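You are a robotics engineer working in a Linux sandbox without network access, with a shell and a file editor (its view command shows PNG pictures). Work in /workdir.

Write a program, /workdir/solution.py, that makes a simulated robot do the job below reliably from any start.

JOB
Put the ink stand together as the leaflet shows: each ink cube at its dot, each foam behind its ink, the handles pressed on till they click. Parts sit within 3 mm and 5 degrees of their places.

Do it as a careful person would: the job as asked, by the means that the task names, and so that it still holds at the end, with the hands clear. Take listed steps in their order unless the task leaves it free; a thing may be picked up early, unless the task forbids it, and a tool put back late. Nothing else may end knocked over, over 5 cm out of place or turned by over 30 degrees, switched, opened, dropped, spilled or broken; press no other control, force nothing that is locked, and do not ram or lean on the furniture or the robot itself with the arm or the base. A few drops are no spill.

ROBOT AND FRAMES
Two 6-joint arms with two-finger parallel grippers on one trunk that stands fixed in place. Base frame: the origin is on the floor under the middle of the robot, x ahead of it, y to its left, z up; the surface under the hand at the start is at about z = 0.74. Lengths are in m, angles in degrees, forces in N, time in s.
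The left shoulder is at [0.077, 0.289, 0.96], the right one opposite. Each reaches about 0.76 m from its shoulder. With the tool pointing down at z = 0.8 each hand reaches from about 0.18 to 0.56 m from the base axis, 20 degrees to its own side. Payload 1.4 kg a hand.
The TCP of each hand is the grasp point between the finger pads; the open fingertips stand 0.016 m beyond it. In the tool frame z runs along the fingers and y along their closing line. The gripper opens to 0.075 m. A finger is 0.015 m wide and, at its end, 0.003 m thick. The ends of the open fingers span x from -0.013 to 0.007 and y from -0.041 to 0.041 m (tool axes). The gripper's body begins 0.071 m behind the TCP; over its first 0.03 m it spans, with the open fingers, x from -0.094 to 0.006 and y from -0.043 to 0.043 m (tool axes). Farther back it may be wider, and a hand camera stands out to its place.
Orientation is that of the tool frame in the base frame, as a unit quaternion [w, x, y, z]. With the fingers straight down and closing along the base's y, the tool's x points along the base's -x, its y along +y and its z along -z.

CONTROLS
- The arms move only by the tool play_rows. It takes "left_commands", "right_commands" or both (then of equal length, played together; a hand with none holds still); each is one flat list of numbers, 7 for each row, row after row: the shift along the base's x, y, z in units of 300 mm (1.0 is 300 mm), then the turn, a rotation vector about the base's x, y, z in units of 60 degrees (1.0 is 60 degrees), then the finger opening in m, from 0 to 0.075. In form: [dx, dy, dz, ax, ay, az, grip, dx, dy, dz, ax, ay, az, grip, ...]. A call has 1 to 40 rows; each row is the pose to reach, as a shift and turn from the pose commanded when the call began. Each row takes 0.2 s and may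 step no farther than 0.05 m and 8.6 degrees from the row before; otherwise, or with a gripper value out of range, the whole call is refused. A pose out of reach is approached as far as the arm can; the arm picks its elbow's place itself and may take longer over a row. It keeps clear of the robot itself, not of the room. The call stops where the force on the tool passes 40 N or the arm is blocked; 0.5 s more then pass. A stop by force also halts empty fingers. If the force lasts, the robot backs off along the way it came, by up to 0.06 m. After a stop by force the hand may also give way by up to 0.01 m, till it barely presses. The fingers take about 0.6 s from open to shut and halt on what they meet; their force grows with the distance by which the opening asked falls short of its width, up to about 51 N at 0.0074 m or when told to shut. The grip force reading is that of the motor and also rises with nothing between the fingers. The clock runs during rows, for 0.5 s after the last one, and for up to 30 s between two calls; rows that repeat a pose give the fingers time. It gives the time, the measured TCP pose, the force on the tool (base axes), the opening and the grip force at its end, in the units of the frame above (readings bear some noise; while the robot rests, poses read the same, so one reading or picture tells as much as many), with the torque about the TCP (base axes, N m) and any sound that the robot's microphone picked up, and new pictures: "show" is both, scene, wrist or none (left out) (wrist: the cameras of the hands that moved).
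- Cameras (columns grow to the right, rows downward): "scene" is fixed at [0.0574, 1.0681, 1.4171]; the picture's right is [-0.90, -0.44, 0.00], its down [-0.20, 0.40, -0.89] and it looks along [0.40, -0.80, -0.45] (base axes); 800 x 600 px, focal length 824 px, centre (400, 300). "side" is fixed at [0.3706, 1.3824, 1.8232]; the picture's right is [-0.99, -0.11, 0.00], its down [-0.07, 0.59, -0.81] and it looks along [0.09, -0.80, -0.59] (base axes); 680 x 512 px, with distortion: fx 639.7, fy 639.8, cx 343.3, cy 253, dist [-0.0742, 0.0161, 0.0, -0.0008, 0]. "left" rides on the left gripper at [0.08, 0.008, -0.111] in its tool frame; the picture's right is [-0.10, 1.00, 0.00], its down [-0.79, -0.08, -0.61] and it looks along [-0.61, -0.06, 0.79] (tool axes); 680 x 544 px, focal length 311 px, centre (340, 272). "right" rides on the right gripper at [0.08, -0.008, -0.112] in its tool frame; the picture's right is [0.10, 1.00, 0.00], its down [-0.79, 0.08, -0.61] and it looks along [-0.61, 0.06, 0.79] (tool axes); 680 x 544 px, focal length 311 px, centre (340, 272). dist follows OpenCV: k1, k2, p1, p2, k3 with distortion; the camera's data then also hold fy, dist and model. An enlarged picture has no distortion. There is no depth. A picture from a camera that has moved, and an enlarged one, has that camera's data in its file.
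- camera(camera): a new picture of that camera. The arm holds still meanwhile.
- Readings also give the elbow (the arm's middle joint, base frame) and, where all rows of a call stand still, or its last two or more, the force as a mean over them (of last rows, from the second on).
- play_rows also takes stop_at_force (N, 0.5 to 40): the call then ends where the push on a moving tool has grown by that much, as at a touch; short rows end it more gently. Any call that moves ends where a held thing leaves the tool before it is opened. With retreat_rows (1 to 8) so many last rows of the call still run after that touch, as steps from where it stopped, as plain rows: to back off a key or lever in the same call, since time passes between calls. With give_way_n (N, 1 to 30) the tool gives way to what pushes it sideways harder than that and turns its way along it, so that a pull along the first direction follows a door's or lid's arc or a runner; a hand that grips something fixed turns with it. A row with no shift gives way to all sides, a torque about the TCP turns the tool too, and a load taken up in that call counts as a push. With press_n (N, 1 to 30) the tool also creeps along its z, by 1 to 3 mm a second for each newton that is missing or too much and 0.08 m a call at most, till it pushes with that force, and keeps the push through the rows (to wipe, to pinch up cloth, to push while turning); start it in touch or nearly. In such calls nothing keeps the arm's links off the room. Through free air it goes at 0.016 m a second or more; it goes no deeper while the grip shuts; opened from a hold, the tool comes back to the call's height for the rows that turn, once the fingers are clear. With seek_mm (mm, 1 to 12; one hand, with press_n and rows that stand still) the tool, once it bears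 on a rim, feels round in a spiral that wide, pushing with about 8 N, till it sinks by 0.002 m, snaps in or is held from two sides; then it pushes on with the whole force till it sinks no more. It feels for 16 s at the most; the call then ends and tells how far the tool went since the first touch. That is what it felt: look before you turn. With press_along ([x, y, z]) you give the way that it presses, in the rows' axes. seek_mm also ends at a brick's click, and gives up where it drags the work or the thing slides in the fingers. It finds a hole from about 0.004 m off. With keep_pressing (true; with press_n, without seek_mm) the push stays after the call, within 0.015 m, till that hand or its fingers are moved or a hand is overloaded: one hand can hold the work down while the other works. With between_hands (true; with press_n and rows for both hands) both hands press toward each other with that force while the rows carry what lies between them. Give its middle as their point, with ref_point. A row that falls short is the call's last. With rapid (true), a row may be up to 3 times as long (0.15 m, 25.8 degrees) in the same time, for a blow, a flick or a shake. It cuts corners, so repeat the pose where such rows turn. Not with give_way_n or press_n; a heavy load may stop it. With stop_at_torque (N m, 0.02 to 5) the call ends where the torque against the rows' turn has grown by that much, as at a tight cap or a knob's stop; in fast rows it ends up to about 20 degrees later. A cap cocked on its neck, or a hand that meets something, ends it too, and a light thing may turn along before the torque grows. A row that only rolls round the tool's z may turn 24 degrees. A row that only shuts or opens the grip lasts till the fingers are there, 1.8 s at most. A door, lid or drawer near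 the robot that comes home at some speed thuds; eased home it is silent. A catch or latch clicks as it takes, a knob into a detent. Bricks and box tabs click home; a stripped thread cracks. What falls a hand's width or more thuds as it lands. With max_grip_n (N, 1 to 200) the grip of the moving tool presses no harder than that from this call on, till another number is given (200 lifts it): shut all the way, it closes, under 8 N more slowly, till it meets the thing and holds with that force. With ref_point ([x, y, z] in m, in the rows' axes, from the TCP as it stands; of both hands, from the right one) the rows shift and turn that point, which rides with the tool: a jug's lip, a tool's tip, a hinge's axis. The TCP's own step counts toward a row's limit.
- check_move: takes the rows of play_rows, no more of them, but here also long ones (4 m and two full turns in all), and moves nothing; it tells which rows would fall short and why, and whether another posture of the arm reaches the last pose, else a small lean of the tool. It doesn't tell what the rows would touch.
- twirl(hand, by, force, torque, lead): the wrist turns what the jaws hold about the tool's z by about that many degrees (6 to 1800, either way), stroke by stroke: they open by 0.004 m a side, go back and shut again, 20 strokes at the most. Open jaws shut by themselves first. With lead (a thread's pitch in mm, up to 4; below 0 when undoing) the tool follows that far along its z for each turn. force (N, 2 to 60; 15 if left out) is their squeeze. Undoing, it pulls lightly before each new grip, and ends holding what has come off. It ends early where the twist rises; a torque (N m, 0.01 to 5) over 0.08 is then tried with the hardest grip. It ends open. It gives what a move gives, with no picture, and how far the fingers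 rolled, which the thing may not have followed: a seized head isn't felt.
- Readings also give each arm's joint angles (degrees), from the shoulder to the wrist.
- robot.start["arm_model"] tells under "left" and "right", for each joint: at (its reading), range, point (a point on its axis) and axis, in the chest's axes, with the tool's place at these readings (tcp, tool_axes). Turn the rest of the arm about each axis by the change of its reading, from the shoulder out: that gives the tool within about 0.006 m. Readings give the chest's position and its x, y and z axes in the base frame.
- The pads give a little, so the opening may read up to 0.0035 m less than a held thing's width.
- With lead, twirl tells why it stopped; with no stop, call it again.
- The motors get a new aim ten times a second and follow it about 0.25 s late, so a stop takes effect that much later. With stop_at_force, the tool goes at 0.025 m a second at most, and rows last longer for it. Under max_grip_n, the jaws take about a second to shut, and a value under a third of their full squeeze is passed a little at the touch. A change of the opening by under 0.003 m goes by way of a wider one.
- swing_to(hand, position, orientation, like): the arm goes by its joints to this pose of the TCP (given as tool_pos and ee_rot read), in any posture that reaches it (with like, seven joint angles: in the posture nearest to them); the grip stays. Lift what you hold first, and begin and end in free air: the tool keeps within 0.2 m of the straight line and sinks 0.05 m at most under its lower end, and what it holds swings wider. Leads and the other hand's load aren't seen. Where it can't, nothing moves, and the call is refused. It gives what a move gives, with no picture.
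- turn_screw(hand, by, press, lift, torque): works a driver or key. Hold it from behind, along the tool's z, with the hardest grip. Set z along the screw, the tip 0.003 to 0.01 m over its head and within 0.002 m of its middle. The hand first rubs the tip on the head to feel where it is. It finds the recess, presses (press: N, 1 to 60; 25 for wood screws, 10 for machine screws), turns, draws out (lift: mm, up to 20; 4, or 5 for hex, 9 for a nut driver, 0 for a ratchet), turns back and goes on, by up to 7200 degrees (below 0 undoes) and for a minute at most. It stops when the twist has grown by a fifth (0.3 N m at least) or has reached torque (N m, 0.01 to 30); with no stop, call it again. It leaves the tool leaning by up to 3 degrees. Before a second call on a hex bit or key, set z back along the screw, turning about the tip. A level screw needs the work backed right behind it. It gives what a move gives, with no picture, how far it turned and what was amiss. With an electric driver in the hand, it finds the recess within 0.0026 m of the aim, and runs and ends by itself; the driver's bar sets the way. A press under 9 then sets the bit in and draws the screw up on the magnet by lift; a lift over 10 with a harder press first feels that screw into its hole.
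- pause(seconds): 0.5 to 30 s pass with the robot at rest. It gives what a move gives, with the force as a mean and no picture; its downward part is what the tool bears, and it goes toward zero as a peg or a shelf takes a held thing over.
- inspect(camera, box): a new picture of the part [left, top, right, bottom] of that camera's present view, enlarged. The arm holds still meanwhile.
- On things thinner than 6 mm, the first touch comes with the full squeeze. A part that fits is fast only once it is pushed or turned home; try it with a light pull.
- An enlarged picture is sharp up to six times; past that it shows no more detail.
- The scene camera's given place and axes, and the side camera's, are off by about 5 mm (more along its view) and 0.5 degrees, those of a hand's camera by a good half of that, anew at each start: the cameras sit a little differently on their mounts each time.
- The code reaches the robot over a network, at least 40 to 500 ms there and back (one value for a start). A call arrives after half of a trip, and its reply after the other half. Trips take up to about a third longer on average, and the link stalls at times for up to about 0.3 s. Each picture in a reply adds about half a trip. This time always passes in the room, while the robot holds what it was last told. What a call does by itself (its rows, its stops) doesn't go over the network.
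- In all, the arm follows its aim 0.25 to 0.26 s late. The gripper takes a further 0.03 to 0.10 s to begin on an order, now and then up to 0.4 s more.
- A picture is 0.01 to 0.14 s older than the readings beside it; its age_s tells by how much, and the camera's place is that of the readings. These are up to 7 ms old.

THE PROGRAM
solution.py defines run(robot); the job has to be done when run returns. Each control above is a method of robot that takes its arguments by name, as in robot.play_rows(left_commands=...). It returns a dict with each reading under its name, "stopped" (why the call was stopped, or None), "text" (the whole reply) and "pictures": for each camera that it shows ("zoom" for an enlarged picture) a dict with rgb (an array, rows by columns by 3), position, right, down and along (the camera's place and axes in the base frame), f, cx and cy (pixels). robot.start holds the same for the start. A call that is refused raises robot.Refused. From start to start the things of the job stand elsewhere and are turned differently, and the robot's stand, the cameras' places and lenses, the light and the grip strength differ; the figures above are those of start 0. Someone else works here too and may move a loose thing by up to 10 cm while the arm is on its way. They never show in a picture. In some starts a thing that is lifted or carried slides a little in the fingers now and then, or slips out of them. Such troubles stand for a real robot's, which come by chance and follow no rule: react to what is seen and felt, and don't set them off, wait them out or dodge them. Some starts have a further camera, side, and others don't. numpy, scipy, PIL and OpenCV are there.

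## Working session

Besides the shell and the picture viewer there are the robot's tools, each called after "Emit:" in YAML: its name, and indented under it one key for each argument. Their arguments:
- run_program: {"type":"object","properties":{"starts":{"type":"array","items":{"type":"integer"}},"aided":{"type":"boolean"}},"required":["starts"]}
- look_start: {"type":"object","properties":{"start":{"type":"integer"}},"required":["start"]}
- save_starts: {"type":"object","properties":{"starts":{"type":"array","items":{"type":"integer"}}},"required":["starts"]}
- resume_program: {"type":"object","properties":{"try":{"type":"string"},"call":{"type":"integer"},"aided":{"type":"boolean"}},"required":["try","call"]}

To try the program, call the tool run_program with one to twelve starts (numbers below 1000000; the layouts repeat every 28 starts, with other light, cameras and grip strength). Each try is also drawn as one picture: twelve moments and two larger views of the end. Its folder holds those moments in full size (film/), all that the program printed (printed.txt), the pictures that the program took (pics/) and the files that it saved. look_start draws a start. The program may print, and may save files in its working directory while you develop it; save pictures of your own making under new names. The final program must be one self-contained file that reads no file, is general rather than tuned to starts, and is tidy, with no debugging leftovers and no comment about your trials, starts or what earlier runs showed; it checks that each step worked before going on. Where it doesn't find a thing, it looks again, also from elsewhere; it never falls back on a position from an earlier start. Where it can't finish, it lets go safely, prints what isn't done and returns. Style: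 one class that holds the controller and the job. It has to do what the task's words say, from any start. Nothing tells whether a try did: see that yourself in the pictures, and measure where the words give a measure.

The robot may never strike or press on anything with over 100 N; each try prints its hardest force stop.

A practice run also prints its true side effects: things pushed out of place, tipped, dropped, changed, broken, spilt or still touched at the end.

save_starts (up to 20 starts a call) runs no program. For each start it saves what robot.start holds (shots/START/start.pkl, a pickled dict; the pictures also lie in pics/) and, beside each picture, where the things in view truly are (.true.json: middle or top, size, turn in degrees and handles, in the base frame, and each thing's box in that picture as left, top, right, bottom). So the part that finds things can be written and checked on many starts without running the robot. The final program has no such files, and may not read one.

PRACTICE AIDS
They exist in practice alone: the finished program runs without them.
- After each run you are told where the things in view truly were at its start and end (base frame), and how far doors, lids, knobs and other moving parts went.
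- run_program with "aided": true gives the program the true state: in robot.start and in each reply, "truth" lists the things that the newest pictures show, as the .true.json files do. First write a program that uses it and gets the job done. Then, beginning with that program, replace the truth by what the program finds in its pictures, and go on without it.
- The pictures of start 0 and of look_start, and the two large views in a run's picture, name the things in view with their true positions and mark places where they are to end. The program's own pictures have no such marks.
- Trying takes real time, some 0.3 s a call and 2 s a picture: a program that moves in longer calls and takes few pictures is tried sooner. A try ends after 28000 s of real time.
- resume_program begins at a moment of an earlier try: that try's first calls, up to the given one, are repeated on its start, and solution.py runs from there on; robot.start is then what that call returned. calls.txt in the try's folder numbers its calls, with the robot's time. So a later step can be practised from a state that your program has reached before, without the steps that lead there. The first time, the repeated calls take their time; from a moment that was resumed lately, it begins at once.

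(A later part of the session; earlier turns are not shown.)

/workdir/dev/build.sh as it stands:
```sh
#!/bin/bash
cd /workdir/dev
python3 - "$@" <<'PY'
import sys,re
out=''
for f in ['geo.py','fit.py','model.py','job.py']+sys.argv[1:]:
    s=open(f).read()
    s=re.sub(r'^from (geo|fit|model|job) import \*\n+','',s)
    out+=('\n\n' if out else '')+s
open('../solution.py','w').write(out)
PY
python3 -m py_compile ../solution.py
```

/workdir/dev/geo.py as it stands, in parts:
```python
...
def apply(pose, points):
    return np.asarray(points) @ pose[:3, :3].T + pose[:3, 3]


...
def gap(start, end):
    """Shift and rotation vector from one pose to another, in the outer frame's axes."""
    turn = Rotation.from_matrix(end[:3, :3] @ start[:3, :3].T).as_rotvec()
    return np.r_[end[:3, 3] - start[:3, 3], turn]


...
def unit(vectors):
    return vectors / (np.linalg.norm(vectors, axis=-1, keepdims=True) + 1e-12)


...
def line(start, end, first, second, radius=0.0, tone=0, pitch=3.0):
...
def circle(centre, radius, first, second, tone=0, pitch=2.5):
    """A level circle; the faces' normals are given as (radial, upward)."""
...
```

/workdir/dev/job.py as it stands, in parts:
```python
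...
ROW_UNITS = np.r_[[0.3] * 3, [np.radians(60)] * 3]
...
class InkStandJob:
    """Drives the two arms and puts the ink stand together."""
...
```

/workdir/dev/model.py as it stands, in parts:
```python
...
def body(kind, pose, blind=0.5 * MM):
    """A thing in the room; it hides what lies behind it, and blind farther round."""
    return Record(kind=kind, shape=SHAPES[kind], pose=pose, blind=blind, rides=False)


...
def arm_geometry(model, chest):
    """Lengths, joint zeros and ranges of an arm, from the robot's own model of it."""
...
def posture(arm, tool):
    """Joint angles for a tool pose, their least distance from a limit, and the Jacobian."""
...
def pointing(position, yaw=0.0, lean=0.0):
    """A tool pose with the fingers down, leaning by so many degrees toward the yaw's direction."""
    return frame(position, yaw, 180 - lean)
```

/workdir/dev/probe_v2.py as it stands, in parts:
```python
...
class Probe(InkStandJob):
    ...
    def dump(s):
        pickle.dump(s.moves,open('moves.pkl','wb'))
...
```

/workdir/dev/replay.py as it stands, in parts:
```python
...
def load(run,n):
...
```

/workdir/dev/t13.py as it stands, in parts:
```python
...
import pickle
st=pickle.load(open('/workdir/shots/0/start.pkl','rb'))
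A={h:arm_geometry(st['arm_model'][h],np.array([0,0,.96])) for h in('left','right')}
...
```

```bash
cd /workdir/dev; sed -n 420,829p job.py
```

```text
        return item

    def of_kind(self, kind):
        return [part for part in self.parts if part.kind == kind]

    def find_stand(self):
        """Find the base on its board, in the fixed camera's picture or else in a hand's."""
        kit = Record(shape=joined(SHAPES["base"], SHAPES["board"]), blind=0, rides=False)
        seeds = [frame((x, y, BASE_TOP), yaw) for x in (0.42, 0.58) for y in (-0.24, -0.08, 0.08, 0.24)
                 for yaw in range(-36, 37, 4)]
        hands = [piece for arm in self.arms for piece in gripper(self.reading(arm), self.opening(arm))]
        for camera in ("scene", "scene", "right", "left"):
            view = make_view(self.call("camera", camera=camera)["pictures"][camera])
            others = [] if camera == "scene" else hands
            for pose in likely_poses(view, view.told, kit, others, seeds, grid(X, Y, 0.08, 0.006), 5, 4, 160):
                result = fit_body([view], view.told, at_pose(kit, pose), others,
                                  spread((20, 20, 5), (0.7, 0.7, 4)), (8, 5, 3, 2))
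                if result.support > 0.6:
                    return frame((*result.pose[:2, 3], BASE_TOP), yaw_of(result.pose))
        raise Trouble("the base wasn't found")

    def take_stock(self, sight, anywhere):
        """Note the parts and the dots that a picture shows; parts with a holder are sought there first."""
        for kind, count in COUNTS.items():
            homes = [self.board.pose @ frame(np.array(home) * MM) for home in HOMES.get(kind, [])]
            found = self.confirmed(sight, kind, homes, least=0.4)
            if (anywhere or not homes) and not found and len(self.of_kind(kind)) < count:
                found = self.lying_level(sight, kind, PARTS[kind].rests[:1])
            for item in found[:count - len(self.of_kind(kind))]:
                self.add(item, LEVEL)
        for index, y in enumerate(ROW):
            points = apply(self.base.pose, rings((3, 0), centre=(DOT_X, y, 0)))
            colour = colour_at(sight.views[0], sight.camera, points, sight.hand)
            if is_inky(colour):
                self.dots[index] = hue_of(colour)

    def survey(self):
        pose = self.find_stand()
        self.board = self.add(body("board", pose, -2 * MM), None)
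        self.base = self.add(body("base", pose), spread((0.5, 0.5, 0.01), (0.01, 0.01, 0.2)))
        self.add(body("stops", pose, 0), None)
        for number, (x, y) in enumerate(VIEWPOINTS):
            with suppress(Trouble):
                again = number >= len(self.arms)
                sight = self.look_from_afar(apply(pose, (x, y, 0)), 0.27 if again else 0.32, self.arms[int(y > 0)])
                self.take_stock(sight, again)
            if number and len(self.parts) == sum(COUNTS.values()) and None not in self.dots:
                return
        raise Trouble("not all parts and dots were found")

    def by_colour(self, kind):
        """The parts of a kind in the order of the dots that they belong to."""
        parts = sorted(self.of_kind(kind), key=lambda part: hue_of(part.colour))
        return [parts[rank] for rank in np.argsort(np.argsort(self.dots))]

    def assign_seats(self):
        """Give the parts their seats, and put them in the order of the work."""
        cubes, foams, bar = self.by_colour("cube"), self.by_colour("foam"), self.of_kind("bar")[0]
        uprights, handles = (sorted(self.of_kind(kind), key=lambda part: part.pose[1, 3])
                             for kind in ("upright", "handle"))
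        for y, cube, foam in zip(ROW, cubes, foams):
            cube.seat = seat_on(self.base, (POCKET_X, y, 0), POCKET_DEPTH)
            foam.seat = seat_on(bar, (0, y, BAR_HEIGHT), WELL_DEPTH)
        for y, upright in zip(SIDES, uprights):
            upright.seat = seat_on(self.base, (SLOT_X, y, 0), TENON)
        bar.seat = seat_on(self.base, (SLOT_X, 0, SHOULDER), TENON)
        self.parts = [*cubes, *uprights, bar, *foams[::-1], *handles[::-1]]

    # ------------------------------------------------------------ planning

    def effort(self, arm, tool):
        """What it costs the arm to work at a pose; infinite where it can't."""
        if tool[2, 2] > -0.3 or tool[1, 1] < -0.3 or posture(arm, tool).margin < -12:
            return np.inf
        read = self.read_for(arm, tool, 1)
        margin = min(posture(arm, shifted(read, lift * Z)).margin for lift in (0, 0.025))
        return np.inf if margin < 2 else max(0, 12 - margin) ** 2 / 50 + 0.3 * tool[0, 1] ** 2

    def crowding(self, tool, opening, obstacles):
        room = clearance(self.hand_solids(tool, opening * MM), obstacles, 6 * MM)
        return np.inf if room < 0.5 * MM else (6 * MM - room) / (3 * MM)

    def holds(self, part, pose):
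        """Tool poses that take hold of a part at a pose, each with its width and its cost."""
        facts, floors, bar = PARTS[part.kind], self.floors(part), part.kind == "bar"
        for turn, spot in itertools.product(facts.alike, facts.grips):
            closing, point = (pose @ turn @ spot.pose)[:3, 1::2].T
            if abs(closing[2]) > 0.5 or closing[1] < -0.3 or point[2] < apply(pose, facts.middle)[2] - 8 * MM:
                continue
            yaw, slope = np.degrees([np.arctan2(-closing[0], closing[1]), np.arcsin(closing[2])])
            lowest = max(point[2] - 6 * MM, self.floor_under(point, floors) + 3 * MM)
            for lean, roll in itertools.product(range(-40, 56, 5), range(-12, 13, 3) if bar else [0]):
                tool = frame(yaw=yaw, roll=slope + roll) @ pointing((0, 0, 0), 0, lean)
                position = np.r_[(point - apply(tool, PAD))[:2], lowest - fingertips(tool, spot.width)[:, 2].min()]
                cost = (lean / (15 if bar or lean < 0 else 25)) ** 2 + (roll / 8) ** 2 + spot.cost
                yield Record(tool=shifted(tool, position), width=spot.width, cost=cost)

    def plan(self, part, pose, seat):
        """The easiest way for one hand to take a part from a pose to a seat."""
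        around, beside = self.obstacles(part), placed_solids(self.things(part, seat.on, *self.fixtures))
        options = [(hold.cost + self.effort(arm, hold.tool), arm, hold)
                   for hold in self.holds(part, pose) for arm in self.arms]
        best = Record(cost=np.inf)
        for cost, arm, hold in sorted(options, key=lambda option: option[0]):
            if cost >= best.cost:
                break
            extra, opening = min((self.crowding(hold.tool, hold.width + 2 * room, around) + (9 - room) / 4,
                                  hold.width + 2 * room) for room in (9, 4))
            for turn in PARTS[part.kind].alike if cost + extra < best.cost else []:
                grasp = inv(hold.tool) @ pose @ turn
                end = place_of(seat) @ inv(grasp)
                total = cost + extra + self.effort(arm, end)
                if total < best.cost:
                    total += self.crowding(end, hold.width + 12, beside)
                if total < best.cost and self.crowding(shifted(end, 5 * MM * Z), hold.width + 12, around) < np.inf:
                    best = Record(cost=total, arm=arm, seat=seat, pose=pose @ turn, grasp=grasp,
                                  width=hold.width, opening=opening * MM)
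        return best

    def stages(self, part, pose):
        """Free places on the table that both hands reach, for a part to stand or, if it is tipped, to lie on."""
        stand, *lie = PARTS[part.kind].rests
        ways = [stand] + [frame(yaw=yaw) @ rest for rest in lie for yaw in range(0, 360, 90) if tilt_of(pose) > 45]
        obstacles, stages = placed_solids(self.things(part)), []
        for way in ways:
            places = [frame((x, y, TABLE), yaw_of(self.board.pose)) @ way
                      for x in (0.35, 0.31) for y in (0, 0.07, -0.07, 0.14, -0.14)]
            place = max(places, key=lambda option: clearance(placed_solids([at_pose(part, option)]), obstacles))
            stages.append(Record(on=self.board, offset=inv(self.board.pose) @ place, sink=0))
        return stages

    def route(self, part, pose, stops):
        """The first carry on the easiest way to a part's seat, with up to so many stops on the table.

        A part that lies askew can't be gripped exactly enough to go straight to its seat.
        """
        unsure = pose is part.pose and part.doubt is ASKEW
        best = Record(cost=np.inf) if unsure else self.plan(part, pose, part.seat)
        for stage in self.stages(part, pose) if stops and best.cost > STOP_COST + 0.5 else []:
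            first = self.plan(part, pose, stage)
            first.cost += STOP_COST
            if first.cost < best.cost:
                first.cost += self.route(part, place_of(stage), stops - 1).cost
                best = min(best, first, key=lambda plan: plan.cost)
        return best

    # ------------------------------------------------------------ handling

    def holds_load(self, arm):
        return arm.held and 0.4 * arm.held.width * MM < self.opening(arm) < (arm.held.width + 5) * MM

    def take(self, part, plan):
        """Pick a part up as planned, and see how it sits in the hand."""
        arm, part.pose = plan.arm, plan.pose
        self.turn_to(arm)
        arm.grip = min(plan.opening, OPEN)

        def hold(height):
            return shifted(part.pose @ inv(plan.grasp), height * MM * Z)

        def look_at_it(spots=()):
            self.look(arm, spots)
            part.lost = not part.shown
            if part.lost or np.any(np.abs(gap(plan.pose, part.pose)) > spread(8, 15)):
                raise Trouble(f"the {part.kind} isn't where it was")

        depth = depth_of(part, hold(0))
        self.travel(arm, self.reachable(arm, hold(depth + 18)))
        look_at_it([(middle_of(part), 45 * MM)])
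        self.move(arm, self.reachable(arm, hold(depth + 6)))
        self.move(arm, hold(9))
        look_at_it()
        self.come_down(arm, hold(0), PAD, 1.2, 3)
        self.set_grip(arm, 0, max_grip_n=PARTS[part.kind].squeeze)
        self.play(arm, [arm.aim] * 2)
        part.grasp = inv(self.tool(arm)) @ part.pose
        part.grasp[1, 3] = plan.grasp[1, 3]
        arm.held, part.rides, part.width = part, True, plan.width
        if part.kind == "foam":
            part.scale, part.shape, part.doubt = SQUASHED, foam_shape(SQUASHED), spread((5, 1, 5), 2)
            self.look_at_load(arm)
        part.doubt = spread((1.0, 0.7, 1.0), (4 if part.kind == "bar" else 1.5, 2.0, 2.0))
        self.rise(arm, 28)
        arm.sag = gap(self.reading(arm), arm.aim) * (0.7 if part.kind == "bar" else 0.3)
        self.look_at_load(arm)

    def look_at_load(self, arm, seat=None):
        """Check that the hand holds its part, and look closely at the part or at its seat."""
        part = arm.held
        if not self.holds_load(arm):
            raise Trouble(f"the {part.kind} isn't in the hand")
        former = part.grasp
        self.look(arm, self.spots_on(part, seat) if seat else
                  [(apply(self.tool(arm) @ former, PARTS[part.kind].middle), 45 * MM)])
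        if not part.shown:
            raise Trouble(f"the {part.kind} doesn't show in the hand")
        part.doubt = IN_HAND
        if part.kind == "foam":
            self.allow_for_squash(part, arm.mount[:3, 3], former)

    def spots_on(self, part, seat):
        return [(foot + (seat.sink + 10) * MM * Z, 48 * MM) for foot in apply(place_of(seat), PARTS[part.kind].feet)]

    def allow_for_squash(self, foam, eye, former):
        """A gripped foam looks smaller, which must not be taken for its having moved away from the eye."""
        tool = foam.pose @ inv(foam.grasp)
        now, before = (tool[:3, :3] @ (apply(grasp, PARTS["foam"].middle) - eye) for grasp in (foam.grasp, former))
        scale = np.clip(foam.scale * (before[:2] @ now[:2]) / (now[:2] @ now[:2]), 0.93, 1.01)
        foam.pose = shifted(foam.pose, (scale / foam.scale - 1) * now)
        foam.grasp, foam.scale, foam.shape = inv(tool) @ foam.pose, scale, foam_shape(scale)

    def over(self, arm, seat, height):
        """The tool pose that holds its load so many mm over the mouth of a seat."""
        return shifted(place_of(seat), (seat.sink + height) * MM * Z) @ inv(arm.held.grasp)

    def left_to_go(self, part, nudge=0):
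        """How far aside of its seat and how far above it a part was last seen, in mm."""
        feet = PARTS[part.kind].feet
        off = (apply(part.pose, feet) - apply(place_of(part.seat), feet) - nudge) / MM
        return np.linalg.norm(off[:, :2], axis=1).max(), off[:, 2].max()

    def has_entered(self, part):
        """Whether a held part is in its seat; the fingers keep a foam from going far into its well."""
        aside, above = self.left_to_go(part)
        return part.kind != "handle" and (above < part.seat.sink - 2.5 and aside < 4
                                          or part.kind == "foam" and above < 6 and aside < 1.3)

    def slide_in(self, arm, nudge):
        """Lower a part into its hole, and push on if it sticks halfway."""
        part, seat = arm.held, arm.held.seat
        self.come_down(arm, shifted(self.over(arm, seat, 2.5), nudge), apply(part.grasp, PARTS[part.kind].feet), 0.6, 6)
        self.push(arm, seat.sink + 2.5, 3)
        self.look_at_load(arm, seat)
        if 5 < self.left_to_go(part)[1] < seat.sink - 2:
            self.push(arm, 0, 7)
            self.look_at_load(arm, seat)

    def press_on(self, arm, nudge):
        """Set a handle on the middle of its foam and press till it clicks."""
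        part = arm.held
        for allowed in (1.2, 1.4, 1.7):
            self.come_down(arm, shifted(self.over(arm, part.seat, 4.5), nudge), part.grasp[:3, 3], 0.6, 5)
            self.look_at_load(arm, part.seat)
            aside, above = self.left_to_go(part, nudge)
            if part.kind != "handle" or aside < allowed:
                break
        for free in (max(above, 0), 0, 0):
            if part.kind == "handle" and aside < allowed:
                self.push(arm, free, 4)
        self.look_at_load(arm, part.seat)

    def take_in_click(self):
        """The handle in hand has clicked on a foam: from now on the two are one part."""
        handle, self.clicks = self.in_work, self.clicks + 1
        if handle and handle.kind == "handle" and self.of_kind("foam"):
            pose = self.tool(self.busy) @ handle.grasp if handle is self.busy.held else handle.pose
            foam = min(self.of_kind("foam"), key=lambda part: np.linalg.norm(middle_of(part) - pose[:3, 3]))
            self.parts = [part for part in self.parts if part is not foam]
            handle.kind, handle.shape, handle.seat, handle.colour = "dauber", SHAPES["dauber"], foam.seat, foam.colour
            handle.pose, handle.grasp = (each @ frame(-FOAM_HEIGHT * MM * Z) for each in (pose, handle.grasp))

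    def insert(self, arm):
        """Bring what the hand holds into its seat, and let go of it there."""
        part = arm.held
        self.travel(arm, self.reachable(arm, self.over(arm, part.seat, 16)))
        self.look_at_load(arm, part.seat)
        for size in NUDGES:
            self.move(arm, self.over(arm, part.seat, 7), 0.01)
            self.look_at_load(arm, part.seat)
            nudge = size * MM * unit((part.pose - self.tool(arm) @ arm.mount)[:3, 3] * (1, 1, 0))
            if not self.has_entered(part):
                (self.press_on if part.kind == "handle" else self.slide_in)(arm, nudge)
            if self.has_entered(part):
                return self.let_go(arm, part.seat)
        raise Trouble(f"the {part.kind} didn't go into its place")

    def set_down(self, arm, stage):
        """Stand what the hand holds on the table, and let go of it there."""
        self.travel(arm, self.reachable(arm, self.over(arm, stage, 14)))
        with suppress(Trouble):
            self.look_at_load(arm, stage)
        self.come_down(arm, self.over(arm, stage, 3), PAD, 2, 1)
        self.push(arm, 3, 3)
        self.let_go(arm, stage)

    def drop_load(self, arm, pose):
        """Take the hand's part to be no longer held, but at a pose."""
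        part, arm.held, arm.sag = arm.held, None, np.zeros(6)
        part.pose, part.shape, part.doubt = pose, SHAPES[part.kind], LEVEL
        part.rides, part.unsettled, part.shown = False, True, False

    def let_go(self, arm, seat):
        """Ease off, open the fingers, draw back and see where the part has come to rest."""
        part, pose = arm.held, place_of(seat)
        if not seat.sink:
            pose[:2, 3] = (self.tool(arm) @ part.grasp)[:2, 3]
        self.drop_load(arm, pose)
        self.play(arm, straight(arm.aim, self.reading(arm), 0.01))
        self.set_grip(arm, (part.width + 14) * MM, max_grip_n=200)
        self.rise(arm, depth_of(part, self.tool(arm)) + 14)
        self.look(arm, self.spots_on(part, seat))

    def recover(self):
        """Free the hand after some trouble: what it still holds goes on the table."""
        arm, part = self.busy, self.busy.held
        for _ in range(3):
            with suppress(Trouble):
                self.play(arm, [arm.aim] * 4)
                if not self.holds_load(arm):
                    break
                self.rise(arm, 25)
                return self.set_down(arm, self.easiest_stage(arm))
        if arm.held:
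            self.drop_load(arm, self.tool(arm) @ part.grasp)
            part.pose[2, 3] += self.floor_under(middle_of(part), self.floors(part)) - lowest_of(part)
            part.lost = True
        with suppress(Trouble):
            self.set_grip(arm, max(arm.grip, self.opening(arm) + 12 * MM), max_grip_n=200)
            self.rise(arm, 40)

    def easiest_stage(self, arm):
        part, obstacles = arm.held, self.obstacles(arm.held)

        def cost(stage):
            tool = self.over(arm, stage, 5)
            return self.effort(arm, tool) + self.crowding(tool, part.width + 12, obstacles)

        return min((Record(on=stage.on, offset=stage.offset @ turn, sink=0)
                    for stage in self.stages(part, frame(pitch=90)) for turn in PARTS[part.kind].alike), key=cost)

    # ------------------------------------------------------------ the steps

    def note_if_seated(self, part):
        """Count a part as placed if it was seen in its seat."""
        for turn in PARTS[part.kind].alike if part.shown and part.kind != "handle" else []:
            if np.all(np.abs(gap(place_of(part.seat), part.pose @ turn)) < SEATED):
                part.pose, part.placed, part.unsettled, part.doubt = part.pose @ turn, True, False, LEVEL
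                part.play = inv(place_of(part.seat)) @ part.pose
                return

    def note_missing(self):
        """Parts that the last picture should have shown in their seats, and didn't, must be seen to again."""
        topped = any(part.placed and part.shown and part.kind in ("bar", "foam", "dauber") for part in self.parts)
        for part in self.parts:
            if part.placed and part.seen > 20 and part.support < 0.4 and not (topped and part.kind in HOMES):
                part.placed, part.unsettled = False, True

    def advance(self, part):
        """Carry a part to its seat, or one stop nearer to it."""
        if part.kind == "handle":
            part.seat = seat_on(self.of_kind("foam")[0], (0, 0, FOAM_HEIGHT), 0)
        if part.lost or part.unsettled and not part.shown:
            self.search_for(part)
            self.look(self.busy, [(middle_of(part), 45 * MM)])
            self.note_missing()
        self.note_if_seated(part)
        if part.placed:
            return
        plan = self.route(part, part.pose, 1)
        if plan.cost == np.inf:
            plan = self.route(part, part.pose, 2)
        if plan.cost == np.inf:
            part.lost, part.shown = True, False
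            raise Trouble(f"no hand can take the {part.kind} where it lies")
        self.take(part, plan)
        if plan.seat is part.seat:
            self.insert(plan.arm)
        else:
            self.set_down(plan.arm, plan.seat)
        self.note_if_seated(part)

    def assemble(self):
        """Work through the leaflet's steps; a part that keeps failing waits for the others of its step."""
        steps = list(PARTS)
        while waiting := [part for part in self.parts if not part.placed]:
            part = self.in_work = min(waiting, key=lambda item: (steps.index(item.kind), item.tries // 4))
            if part.tries >= MOST_TRIES:
                raise Trouble(f"a {part.kind} couldn't be put in its place")
            part.tries += 1
            try:
                self.advance(part)
            except Trouble as trouble:
                print(f"Trying again: {trouble}.")
                self.recover()

    def check_stand(self):
        """Look the whole stand over, and tell whether all is still in place."""
        with suppress(Trouble):
            self.look_from_afar(apply(self.base.pose, (0, 0, 0.04)), 0.24, self.busy)
            self.note_missing()
        return all(part.placed for part in self.parts)

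    def run(self):
        try:
            self.survey()
            self.assign_seats()
            self.assemble()
            if not self.check_stand():
                self.assemble()
            print("The ink stand is together.")
        except Trouble as trouble:
            left = [part.kind for part in self.parts if not part.placed]
            print(f"Not finished: {trouble}. Not in place: {', '.join(left) or 'all parts'}.")
        for arm in sorted(self.arms, key=lambda candidate: candidate is not self.busy):
            with suppress(Trouble):
                self.park(arm)


def run(robot):
    InkStandJob(robot).run()
```

```bash
cd /workdir/dev; cat probe.py x6.py replay.py sh.sh an.sh mont.py; ls ../runs | tail -30
```

```text
import pickle, time, os
_log=open('log.txt','w')
def log(*a):
    print(*a,file=_log,flush=True)
def f6(v):
    v=np.asarray(v);return '['+' '.join(f'{x*1000:.1f}' for x in v[:3])+' | '+' '.join(f'{x:.1f}' for x in np.degrees(v[3:]))+']'
def fp(p):
    import warnings;warnings.simplefilter('ignore')
    e=Rotation.from_matrix(p[:3,:3]).as_euler('ZYX',degrees=True)
    return '('+' '.join(f'{x*1000:.1f}' for x in p[:3,3])+' | '+' '.join(f'{x:.1f}' for x in e)+')'
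def overlay(view,camera,bodies,others):
    im=view.rgb[...,::-1].copy();im=(255*(im/255.)**.7).astype(np.uint8)
    rows,px,n,l=image_lines(view,camera,visible_lines(camera,bodies,others))
    for p in px: cv2.circle(im,tuple(np.round(p*16).astype(int)),10,(0,255,255),-1,cv2.LINE_AA,4)
    return im
_ti=Trouble.__init__
def _logged(s,m): log(' * TROUBLE',m);_ti(s,m)
Trouble.__init__=_logged
class Probe(InkStandJob):
    n=0;calls=0;truth={}
    def call(s,control,**kw):
        s.calls+=1;r=super().call(control,**kw)
        if r.get('truth'): s.truth=r['truth']
        for line in r['text'].split('\n'):
            if line and not line.startswith(('time_s','left_','right_','left joints','right joints','chest','pic','Pic','truth')) and (control not in('camera','inspect') or 'heard' in line): log('   TEXT',s.calls,line[:300])
        return r
    def play(s,arm,aims,**kw):
        try: return super().play(arm,aims,**kw)
        finally:
            rd=s.reading(arm)
            log(f"  play#{s.calls} t={s.state['time_s']:.1f} {arm.hand[0]} n={len(aims)} read",' '.join(f'{x*1000:.1f}' for x in rd[:3,3]),'lag',f6(gap(arm.aim,rd)),'op',round(s.opening(arm)*1000,1),'F',s.state[arm.hand+'_wrist_force'],kw or '')
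    def calibrate(s,arm):
        m=arm.mount;super().calibrate(arm);log('calib',arm.hand,arm.calibrated,f6(gap(m,arm.mount)))
    def snapshot(s):
        st={k:x for k,x in vars(s).items() if k not in('robot','state')};st['state']={k:x for k,x in s.state.items() if k!='pictures'};return st
    def pictures(s,arm,spots=()):
        v=super().pictures(arm,spots)
        pickle.dump((s.snapshot(),arm,spots,[(cv2.imencode('.png',x.rgb,[16,1])[1],x.told,x.f,x.centre) for x in v]),open(f'S{s.n:03d}.pkl','wb'))
        return v
    def true_of(s,i):
        T=s.truth['things'] if isinstance(s.truth,dict) else s.truth
        for t in T:
            if t['name']=='ink stand base': s.tb=np.array(t['centre'])+.011*Z
        if hasattr(s,'tb'):
            k='handle' if i.kind=='dauber' else i.kind
            c=apply(inv(s.base.pose),apply(i.pose,PARTS[k].middle+(.015*Z if i.kind=='dauber' else 0)))
            c2=[(np.linalg.norm(np.array(t['centre'])-s.tb-c),t) for t in T if k in t['name']]
            if c2:
                t=min(c2,key=lambda e:e[0])[1];log('     truth',i.kind,'est-true',((c-np.array(t['centre'])+s.tb)*1000).round(1),'tilt',t['tilt'],round(tilt_of(i.pose),1))
    def look(s,arm,spots=()):
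        before=s.tool(arm);t=time.process_time();old={id(i):(i.grasp if i is arm.held else i.pose).copy() for i in s.fixtures+s.parts};s.n+=1
        sight=super().look(arm,spots)
        log(f'look{s.n} #{s.calls} {arm.hand[0]} cpu={time.process_time()-t:.1f} surprise',f6(gap(before,s.tool(arm))),' '.join(f'{i.kind[:3]}{i.support:.2f}/{i.seen:.0f}'+('!LOST' if i.lost else '') for i in s.fixtures+s.parts if getattr(i,'seen',0)>8))
        for i in s.fixtures+s.parts:
            g=gap(old[id(i)],i.grasp if i is arm.held else i.pose)
            big=np.abs(g[:3]).max()>4e-3 or np.abs(g[3:]).max()>.1
            if i is arm.held or np.abs(g[:3]).max()>1e-3: log(' * BIG' if big else '    ','held' if i is arm.held else 'moved',i.kind,f6(g),fp(i.pose),f'look{s.n}')
        if s.truth and s.in_work: s.true_of(s.in_work)
        for k,v in enumerate(sight.views):
            cv2.imwrite(f'L{s.n:03d}_{k}.jpg',overlay(v,sight.camera,s.things(),sight.hand))
        return sight
    def confirmed(s,sight,kind,g,*a,**k):
        r=super().confirmed(sight,kind,g,*a,**k)
        if g: log(f'spot {kind} n={len(g)}','ASKEW' if a and a[0] is ASKEW else '',*[f'\n      {fp(i.pose)} {i.merit:.0f} {None if i.colour is None else (i.colour.round(),round(hue_of(i.colour)))}' for i in r])
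        return r
    def advance(s,part):
        pickle.dump((s.snapshot(),None,None,[]),open(f'A{s.calls:03d}.pkl','wb'));t=time.process_time()
        log('ADVANCE',part.kind,'try',part.tries,'call',s.calls,'look',s.n)
        try: super().advance(part)
        finally: log(' * end',part.kind,'placed' if part.placed else 'NOT PLACED',f6(gap(place_of(part.seat),part.pose)),f'{getattr(part,"support",0):.2f} cpu={time.process_time()-t:.0f}')
    def take(s,part,v):
        t=v.pose@inv(v.grasp);e=place_of(v.seat)@inv(v.grasp)
        def ang(t): return f'yaw {np.degrees(np.arctan2(-t[0,1],t[1,1])):.0f} lean {np.degrees(np.arctan2(-t[2,0],-t[2,2])):.0f}'
        log('PLAN',part.kind,v.arm.hand,f'cost {v.cost:.2f}',ang(t),'->',ang(e),'w',v.width,'STAGE' if v.seat is not part.seat else '',fp(v.pose));super().take(part,v)
    def come_down(s,arm,tool,points,tol,tries):
        c=s.calls;super().come_down(arm,tool,points,tol,tries)
        log('   down x%d'%(s.calls-c),((apply(tool,points)-apply(s.tool(arm),points)).ravel()*1000).round(1))
    def slide_in(s,arm,nudge):
        p=arm.held;super().slide_in(arm,nudge);log(' * slid',f6(gap(place_of(p.seat),p.pose)),s.has_entered(p),f'{p.scale:.3f}' if p.kind=='foam' else '')
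    def press_on(s,arm,nudge):
        p=arm.held;super().press_on(arm,nudge);log(' * pressed',p.kind,f6(gap(place_of(p.seat),p.pose)),s.has_entered(p))
    def check_stand(s):
        r=super().check_stand();log(' * check',' '.join(f'{i.kind[:3]}{i.support:.2f}/{i.seen:.0f}'+('' if i.placed else '!!') for i in s.parts));return r
def fix(j):
    for i in j.fixtures+j.parts:
        i.shape=i.shape if i.rides else SHAPES[i.kind]
        for d in (LEVEL,ASKEW):
            if i.doubt is not None and np.array_equal(i.doubt,d): i.doubt=d
def restore(robot,run,name,cls=None):
    st,arm,spots,vs=pickle.load(open(f'/workdir/runs/{run}/{name}.pkl','rb'))
    j=Probe.__new__(cls or Probe);vars(j).update(st);j.robot=robot;j.state.update(robot.start)
    fix(j)
    return j,arm,spots
def run(robot):
    Probe(robot).run()
class Dropper(Probe):
    armed=False;kinds=('cube','upright','bar','foam','handle');share=1.0
    def insert(s,arm):
        p=arm.held
        if not hasattr(s,'rng'): s.rng=np.random.default_rng(int(abs(s.state['left_tool_pos'][0])*1e6)+s.calls)
        s.armed=p.kind in s.kinds and not getattr(p,'dropped',False) and s.rng.random()<s.share
        p.dropped=True
        return super().insert(arm)
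    def play(s,arm,aims,**kw):
        if not s.armed: return super().play(arm,aims,**kw)
        s.armed=False;k=int(s.rng.integers(1,len(aims)));p=arm.held
        aims=(aims+[aims[-1]]*3)[:k+3]
        rows=[np.r_[gap(arm.aim,a)/ROW_UNITS,0 if i<k else min(.075,(p.width+14)*MM)] for i,a in enumerate(aims)]
        s.call('play_rows',**{f'{arm.hand}_commands':np.ravel(rows).tolist()},max_grip_n=200)
        arm.aim=s.reading(arm);log(' * DROP',p.kind,'row',k,fp(s.tool(arm)@p.grasp))
        raise Trouble('dropped on purpose')
    def search_for(s,part):
        n=s.n;t=time.process_time()
        try: super().search_for(part)
        finally:
            log(' * search',part.kind,'LOST' if part.lost else 'found',f'looks {n+1}-{s.n} cpu={time.process_time()-t:.0f}','ASKEW' if part.doubt is ASKEW else '',fp(part.pose))
def run(robot):
    Dropper(robot).run()
import pickle,sys,os
os.chdir('/workdir/pics')
exec(open('/workdir/dev/job.py').read().replace('from model import *','sys.path.insert(0,"/workdir/dev")\nfrom model import *'))
exec(open('/workdir/dev/probe.py').read().replace("open('log.txt','w')","sys.stdout"))
def load(run,n):
    name=n if isinstance(n,str) else f'S{n:03d}'
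    st,arm,spots,vs=pickle.load(open(f'/workdir/runs/{run}/{name}.pkl','rb'))
    j=Probe.__new__(Probe);vars(j).update(st);j.n=getattr(j,'n',1)-1
    fix(j)
    views=[make_view(dict(rgb=cv2.imdecode(b,1),right=T[:3,0],down=T[:3,1],along=T[:3,2],position=T[:3,3],f=f,cx=c[0]+.5,cy=c[1]+.5)) for b,T,f,c in vs]
    j.pictures=lambda a,s=():views
    return j,arm,spots
#!/bin/bash
# short view of a log: sh.sh run [from-advance] [to-advance] [extra regex]
awk -v a=${2:-0} -v b=${3:-99} '/ADVANCE/{n++} n>=a&&n<=b' /workdir/runs/$1/log.txt | grep -E "^ \* |PLAN|TEXT|LOST${4:+|$4}" | sed -E 's/^(look[0-9]+) .* ([a-z]+[0-9.\/]+!LOST).*/\1 \2/' | cut -c1-${W:-130}
#!/bin/bash
# anomalies
for r in "$@"; do echo "== $r"; grep -E "^ \* (BIG|DROP|search|TROUBLE|check|slid.*False|pressed.*False|end.*NOT)|STAGE|TEXT" $r/log.txt | grep -v "heard: snap" | awk '/PLAN/{print $1,$2,$3,$5,"STAGE";next}{print}' | cut -c1-${W:-120}; done
import sys,cv2,numpy as np
out,cols,scale=sys.argv[1],int(sys.argv[2]),float(sys.argv[3])
ims=[cv2.imread(f) for f in sys.argv[4:]]
h,w=int(ims[0].shape[0]*scale),int(ims[0].shape[1]*scale)
rows=(len(ims)+cols-1)//cols
W=np.zeros((rows*h,cols*w,3),np.uint8)
for i,(m,f) in enumerate(zip(ims,sys.argv[4:])):
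    m=cv2.resize(m,(w,h),interpolation=cv2.INTER_AREA)
    cv2.putText(m,f.split('/')[-1][:-4],(4,14),0,0.5,(0,255,255),1)
    W[i//cols*h:(i//cols+1)*h,i%cols*w:(i%cols+1)*w]=m
cv2.imwrite(out,W)
011_start26
011_start8
012_start11
013_start0
014_start0
015_start0
016_start1
016_start13
016_start5
016_start8
017_start1
017_start10
017_start14
017_start2
017_start3
017_start4
018_start0
019_start3
019_start4
020_start12
020_start16
020_start17
020_start18
020_start19
020_start20
020_start4
020_start6
021_start21
021_start22
021_start5
```

```bash
cd /workdir/runs; grep -n "TEXT" 021_start21/log.txt | cut -c1-330 | head -20; W=150 ../dev/sh.sh 021_start21 6 14 'DROP|search' | head -60
```

```text
482:   TEXT 324 left hand out of reach, approached as far as the arm can: row 6 (row 6: the arm would meet the robot's body; short by 0.002 m and 6.0 degrees)
491:   TEXT 328 left hand out of reach, approached as far as the arm can: row 4 (row 4: the arm would meet the robot's body; short by 0.013 m and 7.0 degrees)
500:   TEXT 332 left hand out of reach, approached as far as the arm can: row 3 (row 3: the arm would meet the robot's body; short by 0.007 m and 2.0 degrees)
509:   TEXT 336 left hand out of reach, approached as far as the arm can: row 3 (row 3: the arm would meet the robot's body; short by 0.011 m and 1.0 degrees)
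518:   TEXT 340 left hand out of reach, approached as far as the arm can: row 4 (row 4: the arm would meet the robot's body; short by 0.022 m and 1.0 degrees)
527:   TEXT 344 left hand out of reach, approached as far as the arm can: row 4 (row 4: the arm would meet the robot's body; short by 0.024 m and 1.0 degrees)
536:   TEXT 348 left hand out of reach, approached as far as the arm can: row 4 (row 4: the arm would meet the robot's body; short by 0.025 m and 1.0 degrees)
545:   TEXT 352 left hand out of reach, approached as far as the arm can: row 4 (row 4: the arm would meet the robot's body; short by 0.023 m and 0.0 degrees)
554:   TEXT 356 left hand out of reach, approached as far as the arm can: row 4 (row 4: the arm would meet the robot's body; short by 0.03 m and 0.0 degrees)
563:   TEXT 360 left hand out of reach, approached as far as the arm can: row 4 (row 4: the arm would meet the robot's body; short by 0.023 m and 0.0 degrees)
PLAN cube right cost 0.64 yaw -0 lean 20 -> yaw -0 lean 20 w 32  (473.9 -243.8 749.0 | -0.0 0.0 0.0)
 * DROP cube row 17 (463.3 57.7 788.4 | -0.0 -0.1 0.1)
 * TROUBLE dropped on purpose
 * end cube NOT PLACED [6.7 -303.3 8.6 | -0.0 0.9 -0.2] 0.79 cpu=1
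look38 cub0.79/126!LOST
 * search cube found looks 38-38 cpu=9  (455.7 47.7 771.0 | 92.4 0.0 0.0)
PLAN cube left cost 0.30 yaw -88 lean 0 -> yaw -0 lean -0 w 32  (455.7 47.7 771.0 | -87.6 -0.0 -0.0)
 * slid [1.0 0.4 2.5 | -0.1 -0.7 0.3] True 
 * end cube placed [0.1 0.9 0.0 | 0.0 -0.0 -0.0] 0.88 cpu=13
PLAN upright left cost 2.70 yaw -0 lean 0 -> yaw 0 lean -0 w 12 STAGE (493.5 199.4 751.0 | -0.0 -0.0 -0.0)
 * end upright NOT PLACED [-179.9 104.5 -19.0 | 0.0 -0.0 -0.3] 0.79 cpu=2
PLAN upright right cost 0.20 yaw -0 lean 10 -> yaw 0 lean 10 w 12  (350.5 1.5 740.0 | -0.3 0.0 0.0)
 * DROP upright row 1 (353.0 1.7 806.8 | -0.1 -0.0 0.0)
 * TROUBLE dropped on purpose
 * end upright NOT PLACED [-183.2 101.6 2.6 | -0.1 0.3 -0.2] 0.86 cpu=1
look55 upr0.86/103!LOST
 * search upright found looks 55-55 cpu=14  (348.1 -0.1 740.0 | -0.0 -0.0 0.0)
PLAN upright right cost 0.18 yaw -0 lean 10 -> yaw -0 lean 10 w 12  (348.2 0.0 740.0 | -0.0 0.0 0.0)
 * slid [0.2 -0.6 1.4 | 0.2 -0.2 0.1] True 
 * end upright placed [0.6 -0.5 -0.0 | -0.0 0.0 0.0] 0.83 cpu=18
PLAN upright left cost 0.28 yaw 0 lean 10 -> yaw 0 lean 10 w 12  (493.5 279.5 751.0 | 0.1 0.0 -0.0)
 * DROP upright row 6 (532.2 108.9 789.0 | -0.2 -0.4 -0.2)
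 * TROUBLE dropped on purpose
 * end upright NOT PLACED [-41.5 178.6 14.0 | 0.1 1.4 0.4] 0.92 cpu=1
look67 upr0.92/108!LOST
 * search upright found looks 67-67 cpu=35 ASKEW (516.3 165.0 756.8 | 61.6 12.6 74.8)
PLAN upright left cost 16.46 yaw -28 lean 25 -> yaw 0 lean 10 w 50 STAGE (516.3 165.0 756.8 | 61.5 12.8 74.8)
 * end upright NOT PLACED [-254.9 -102.1 -13.0 | 69.4 69.2 69.5] 0.95 cpu=38
PLAN upright left cost 7.61 yaw 0 lean 45 -> yaw 90 lean -45 w 50  (344.6 -0.6 746.0 | -90.0 -0.0 90.0)
   TEXT 324 left hand out of reach, approached as far as the arm can: row 6 (row 6: the arm would meet the robot's body; short by 0.002 m and 6.0 degr
 * TROUBLE the left arm was stopped: out of reach
 * end upright NOT PLACED [-185.9 -102.0 -13.0 | 69.1 -69.4 -69.1] 0.95 cpu=1
PLAN upright left cost 7.61 yaw 0 lean 45 -> yaw 90 lean -45 w 50  (344.6 -0.6 746.0 | -90.0 -0.0 90.0)
   TEXT 328 left hand out of reach, approached as far as the arm can: row 4 (row 4: the arm would meet the robot's body; short by 0.013 m and 7.0 degr
 * TROUBLE the left arm was stopped: out of reach
 * end upright NOT PLACED [-185.9 -102.0 -13.0 | 69.1 -69.4 -69.1] 0.95 cpu=1
```

```bash
cd /workdir; python3 -c "
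import pickle,glob
f=sorted(glob.glob('shots/*/start.pkl'))[0]
s=pickle.load(open(f,'rb'))
print(f,s.keys());print(s['arm_model']['left']); print(s['text'][:1500])
"; ls pics | wc -l; df -h /workdir | tail -1
```

```text
shots/0/start.pkl dict_keys(['stopped', 'text', 'time_s', 'left_tool_pos', 'left_ee_rot', 'left_wrist_force', 'left_wrist_torque', 'left_opening', 'left_finger_force', 'left_joint angles', 'left_elbow', 'right_tool_pos', 'right_ee_rot', 'right_wrist_force', 'right_wrist_torque', 'right_opening', 'right_finger_force', 'right_joint angles', 'right_elbow', 'chest position', 'chest axes', 'pictures', 'arm_model'])
{'at': [32.24, 17.88, 0.0, 80.38, 81.6, 90.2, 32.08], 'range': [[-148.0, 173.0], [-88.0, 118.0], [0.0, 0.0], [2.0, 175.0], [-88.0, 88.0], [2.0, 178.0], [-118.0, 118.0]], 'point': [[0.06, 0.3, -0.0409], [0.0769, 0.2893, 0.0], [0.0769, 0.2893, 0.0], [0.1455, 0.2461, 0.2512], [0.3578, 0.1121, 0.2754], [0.3914, 0.091, 0.2015], [0.3581, 0.1121, 0.1661]], 'axis': [[0.0, 0.0, -1.0], [0.5334, 0.8458, 0.0], [0.0, 0.0, 0.0], [0.5334, 0.8458, 0.0], [0.5334, 0.8458, 0.0], [0.8458, -0.5334, 0.0024], [-0.0039, -0.0016, 1.0]], 'slides': [False, False, False, False, False, False, False], 'tcp': [0.3146, 0.1125, 0.035], 'tool_axes': [[-1.0, 0.0028, -0.0039], [0.0028, 1.0, 0.0016], [0.0039, 0.0016, -1.0]]}
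time_s: 0.0
left_tool_pos: [0.3145, 0.1125, 0.9949]
left_ee_rot: [0.002, 0.002, 1.0, 0.001]
left_wrist_force: [-0.9, -0.7, 0.8]
left_wrist_torque: [-0.01, 0.0, 0.01]
left_opening: 0.075
left_finger_force: 0.0
left_joint angles: [32.2, 17.9, 0.0, 80.4, 81.6, 90.2, 32.1]
left_elbow: [0.145, 0.246, 1.211]
right_tool_pos: [0.3084, -0.1234, 0.9703]
right_ee_rot: [-0.004, -0.002, 1.0, 0.0]
right_wrist_force: [0.3, -0.1, -0.3]
right_wrist_torque: [-0.01, 0.01, -0.02]
right_opening: 0.075
right_finger_force: 0.0
right_joint angles: [31.0, 15.6, 0.0, 89.0, 75.7, 89.8, 30.9]
right_elbow: [0.1382, -0.2528, 1.2138]
chest position: [0.0, -0.0001, 0.9599]
chest axes: [[1.0, 0.0, 0.0], [0.0, 1.0, 0.0], [0.0, 0.0, 1.0]]
16
/dev/vda        252G  7.8G   74G  10% /
```

```bash
cd /workdir/runs; grep -l "isn't where it was" */log.txt; grep -h "isn't where\|isn't in the hand\|doesn't show" */log.txt | sort | uniq -c; cat ../dev/x5.py; cat > ../dev/x7.py <<'EOF'
def run(robot):
    j=InkStandJob(robot);rng=np.random.default_rng(0);out=[]
    for arm in j.arms:
        n=0
        while n<(350 if arm.hand=='left' else 120):
            s=1 if arm.hand=='left' else -1
            t=pointing((rng.uniform(.24,.48),s*rng.uniform(-.15,.35),rng.uniform(.75,.85)),rng.uniform(-100,100),rng.uniform(-45,60))
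            p=posture(arm,t)
            if p.margin<2 or apply(t,arm.wrist)[0]>0.3: continue
            n+=1
            r=robot.check_move(**{arm.hand+'_commands':np.r_[gap(arm.aim,t)/ROW_UNITS,.05].tolist()})
            out.append((arm.hand,t,r['text']))
    import pickle;pickle.dump(out,open('body.pkl','wb'))
EOF
cd ../dev; ./build.sh x7.py
```

```text
013_start0/log.txt
014_start0/log.txt
019_start4/log.txt
      1  * TROUBLE the cube isn't where it was
      1  * TROUBLE the foam doesn't show in the hand
      2  * TROUBLE the foam isn't where it was
      1  * TROUBLE the handle doesn't show in the hand
      1 LOOK FAILED 39 the left camera doesn't show the stand
      1 LOOK FAILED 79 the right camera doesn't show the stand
      1 TROUBLE the cube isn't where it was
      1 TROUBLE the handle doesn't show in the hand
      1 TROUBLE the left camera doesn't show the stand
def run(robot):
    j,arm,spots=restore(robot,'014_start0',73)
    part=arm.held;part.rides=True
    foam=max((p for p in j.parts if p.kind=='foam'),key=lambda p:p.pose[1,3])
    for p in j.parts: p.placed=p is not part
    j.look(arm,spots)
    turn=frame(yaw=yaw_of(part.pose));c=foam.pose[:3,3].copy()
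    for d in(9,7,5.5,4.5,3.5,2.5):
        target=lambda h:frame(c+(FOAM_HEIGHT+h)*MM*Z+d*MM*Y)@turn
        j.move(arm,target(9)@inv(part.grasp),.01);j.look(arm,spots)
        j.come_down(arm,target(4)@inv(part.grasp),part.grasp[:3,3],.6*MM,4)
        snap=False
        for k in range(5):
            r=j.push(arm,0 if k else 4,4)
            if 'snap' in r['text']: snap=True;break
        j.look(arm,spots)
        print(d,snap,k,f6(gap(foam.pose,part.pose)),[(t['name'][:9],t['centre']) for t in j.truth if abs(t['centre'][1]-.11)<.02 and t['centre'][2]>.8] if isinstance(j.truth,list) else j.truth.keys())
        if snap: print(list(r));break
    j.release(arm)
```

Emit:
run_program:
  starts: [0]

```text
start 0: the program ran to its end; ended at 88 s after 470 calls; force stops 0; side effects: none; picture: runs/022_start0/film.png
truly, at the start (base frame, m): beech upright middle [0.49, 0.245, 0.785], turned -90.0 degrees; beech upright middle [0.49, 0.325, 0.785], turned -90.0 degrees; well bar middle [0.605, 0.277, 0.765], turned -90.0 degrees; mint green ink cube middle [0.47, -0.198, 0.76], turned -90.0 degrees; mint green blending foam middle [0.535, -0.266, 0.756], turned -90.0 degrees; teal ink cube middle [0.47, -0.266, 0.76], turned -90.0 degrees; teal blending foam middle [0.535, -0.13, 0.756], turned -90.0 degrees; blue ink cube middle [0.488, -0.122, 0.76], turned -89.0 degrees; blue blending foam middle [0.535, -0.198, 0.756], turned -90.0 degrees; beech handle middle [0.6, -0.13, 0.78], turned -90.0 degrees; beech handle middle [0.6, -0.198, 0.78], turned -90.0 degrees; beech handle middle [0.603, -0.253, 0.78], turned 138.0 degrees; ink stand base middle [0.492, 0.045, 0.76], turned -90.0 degrees; ink project board middle [0.565, 0.045, 0.751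], turned -90.0 degrees
truly, at the end (base frame, m): beech upright middle [0.49, 0.245, 0.785], turned -90.0 degrees; beech upright middle [0.49, 0.325, 0.785], turned -90.0 degrees; well bar middle [0.605, 0.277, 0.765], turned -90.0 degrees; mint green ink cube middle [0.47, -0.198, 0.76], turned -90.0 degrees; mint green blending foam middle [0.535, -0.266, 0.756], turned -90.0 degrees; teal ink cube middle [0.47, -0.266, 0.76], turned -90.0 degrees; teal blending foam middle [0.535, -0.13, 0.756], turned -90.0 degrees; blue ink cube middle [0.488, -0.122, 0.76], turned -89.0 degrees; blue blending foam middle [0.535, -0.198, 0.756], turned -90.0 degrees; beech handle middle [0.6, -0.13, 0.78], turned -90.0 degrees; beech handle middle [0.6, -0.198, 0.78], turned -90.0 degrees; beech handle middle [0.603, -0.253, 0.78], turned 138.0 degrees; ink stand base middle [0.492, 0.045, 0.76], turned -90.0 degrees; ink project board middle [0.565, 0.045, 0.751], turned -90.0 degrees
```

```bash
cd /workdir/runs; grep -n -B4 -A8 "isn't where it was" 013_start0/log.txt | cut -c1-170 | head -40; grep -n "TROUBLE" 014_start0/log.txt 019_start4/log.txt; cd /workdir/dev; cat > t22.py <<'EOF'
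import pickle,re,sys
from model import *
out=pickle.load(open('/workdir/runs/022_start0/body.pkl','rb'))
s=pickle.load(open('/workdir/shots/0/start.pkl','rb'))
import collections
print(collections.Counter(re.sub(r'[\d.\-]+','#',t)[:150] for h,p,t in out).most_common(6))
rows=[]
for h,p,t in out:
    arm=arm_geometry(s['arm_model'][h],np.array(s['chest position']))
    w=apply(p,arm.wrist);out_=unit((w-arm.foot)*(1,1,0));side=np.array([-out_[1],out_[0],0]);al=p[:3,2];link=unit(al-al@side*side);k=w-arm.link*link
    rows.append([*w,*k,*apply(p,(0.08,0,-.11)),'body' in t])
rows=np.array(rows);np.save('/workdir/pics/body.npy',rows)
im=np.full((700,1500,3),255,np.uint8)
for r in rows:
    for j in range(3):
        cv2.circle(im,(int(j*500+r[3*j]*1000+50),int(350-r[3*j+1]*800)),3,(0,0,255) if r[9] else (0,160,0),-1)
for j in range(3):
    for x in range(0,400,50): cv2.line(im,(j*500+50+x,0),(j*500+50+x,700),(200,200,200));cv2.putText(im,str(x),(j*500+50+x,15),0,.4,0)
for y in range(-400,401,100): cv2.line(im,(0,int(350-y*.8)),(1500,int(350-y*.8)),(200,200,200));cv2.putText(im,str(y),(0,int(350-y*.8)),0,.4,0)
cv2.imwrite('/workdir/pics/body.png',im)
EOF
python3 t22.py
```

```text
100- * placed [1.0 -0.5 0.2 | -0.3 -0.5 0.5]
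101-PLAN right cost 1.96 lean 35 roll -0 turn 0 (9.2 0.0 24.5 | -180.0 -35.0 -180.0)
102-  play#75 t=114.1 r n=16 read 461.6 -197.9 798.8 lag [1.0 1.9 1.7 | 0.2 -0.2 -0.2] dq 0.21 -0.10 -0.26 0.19 0.10 0.44 op 48.3 F [0.5, 0.1, 0.3] 
103-look15 #77 r cpu=0.9 surprise [-0.9 0.2 1.6 | 0.1 0.1 -0.1] boa0.92/75 bas0.85/98 cub0.06/158!LOST foa0.86/52 foa0.98/61 foa0.81/42 han1.00/8
104:TROUBLE the cube isn't where it was
014_start0/log.txt:384: * TROUBLE the foam isn't where it was
014_start0/log.txt:391: * TROUBLE the foam isn't where it was
014_start0/log.txt:446: * TROUBLE the handle doesn't show in the hand
014_start0/log.txt:447:TROUBLE the handle doesn't show in the hand
019_start4/log.txt:38: * TROUBLE the cube isn't where it was
019_start4/log.txt:264: * TROUBLE the left arm was stopped: stopped in row 10 (left hand): the held thing left the tool; the commanded pose is now the measured one
019_start4/log.txt:308: * TROUBLE the bar wasn't found
019_start4/log.txt:352: * TROUBLE the bar wasn't found
019_start4/log.txt:396: * TROUBLE the bar wasn't found
019_start4/log.txt:440: * TROUBLE the bar wasn't found
019_start4/log.txt:484: * TROUBLE the bar wasn't found
019_start4/log.txt:528: * TROUBLE the bar wasn't found
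019_start4/log.txt:572: * TROUBLE the bar wasn't found
019_start4/log.txt:616: * TROUBLE the bar wasn't found
019_start4/log.txt:660: * TROUBLE the bar wasn't found
019_start4/log.txt:704: * TROUBLE the bar wasn't found
019_start4/log.txt:748: * TROUBLE the bar wasn't found
019_start4/log.txt:753: * TROUBLE a bar couldn't be put in its place
[('every row is in reach', 293), ('left hand would fall short: row # (row #: the arm would meet the other arm; short by # m and # degrees; no clear posture reaches the last pose from he', 74), ("left hand would fall short: row # (row #: the arm would meet the robot's body; short by # m and # degrees; no clear posture reaches the last pose from", 46), ('right hand would fall short: row # (row #: the arm would meet the other arm; short by # m and # degrees; no clear posture reaches the last pose from h', 22), ("right hand would fall short: row # (row #: the arm would meet the robot's body; short by # m and # degrees; no clear posture reaches the last pose fro", 17), ('left hand would fall short: row # (row #: the arm would meet the other arm; short by # m and # degrees; another posture of the arm reaches the last po', 8)]
```

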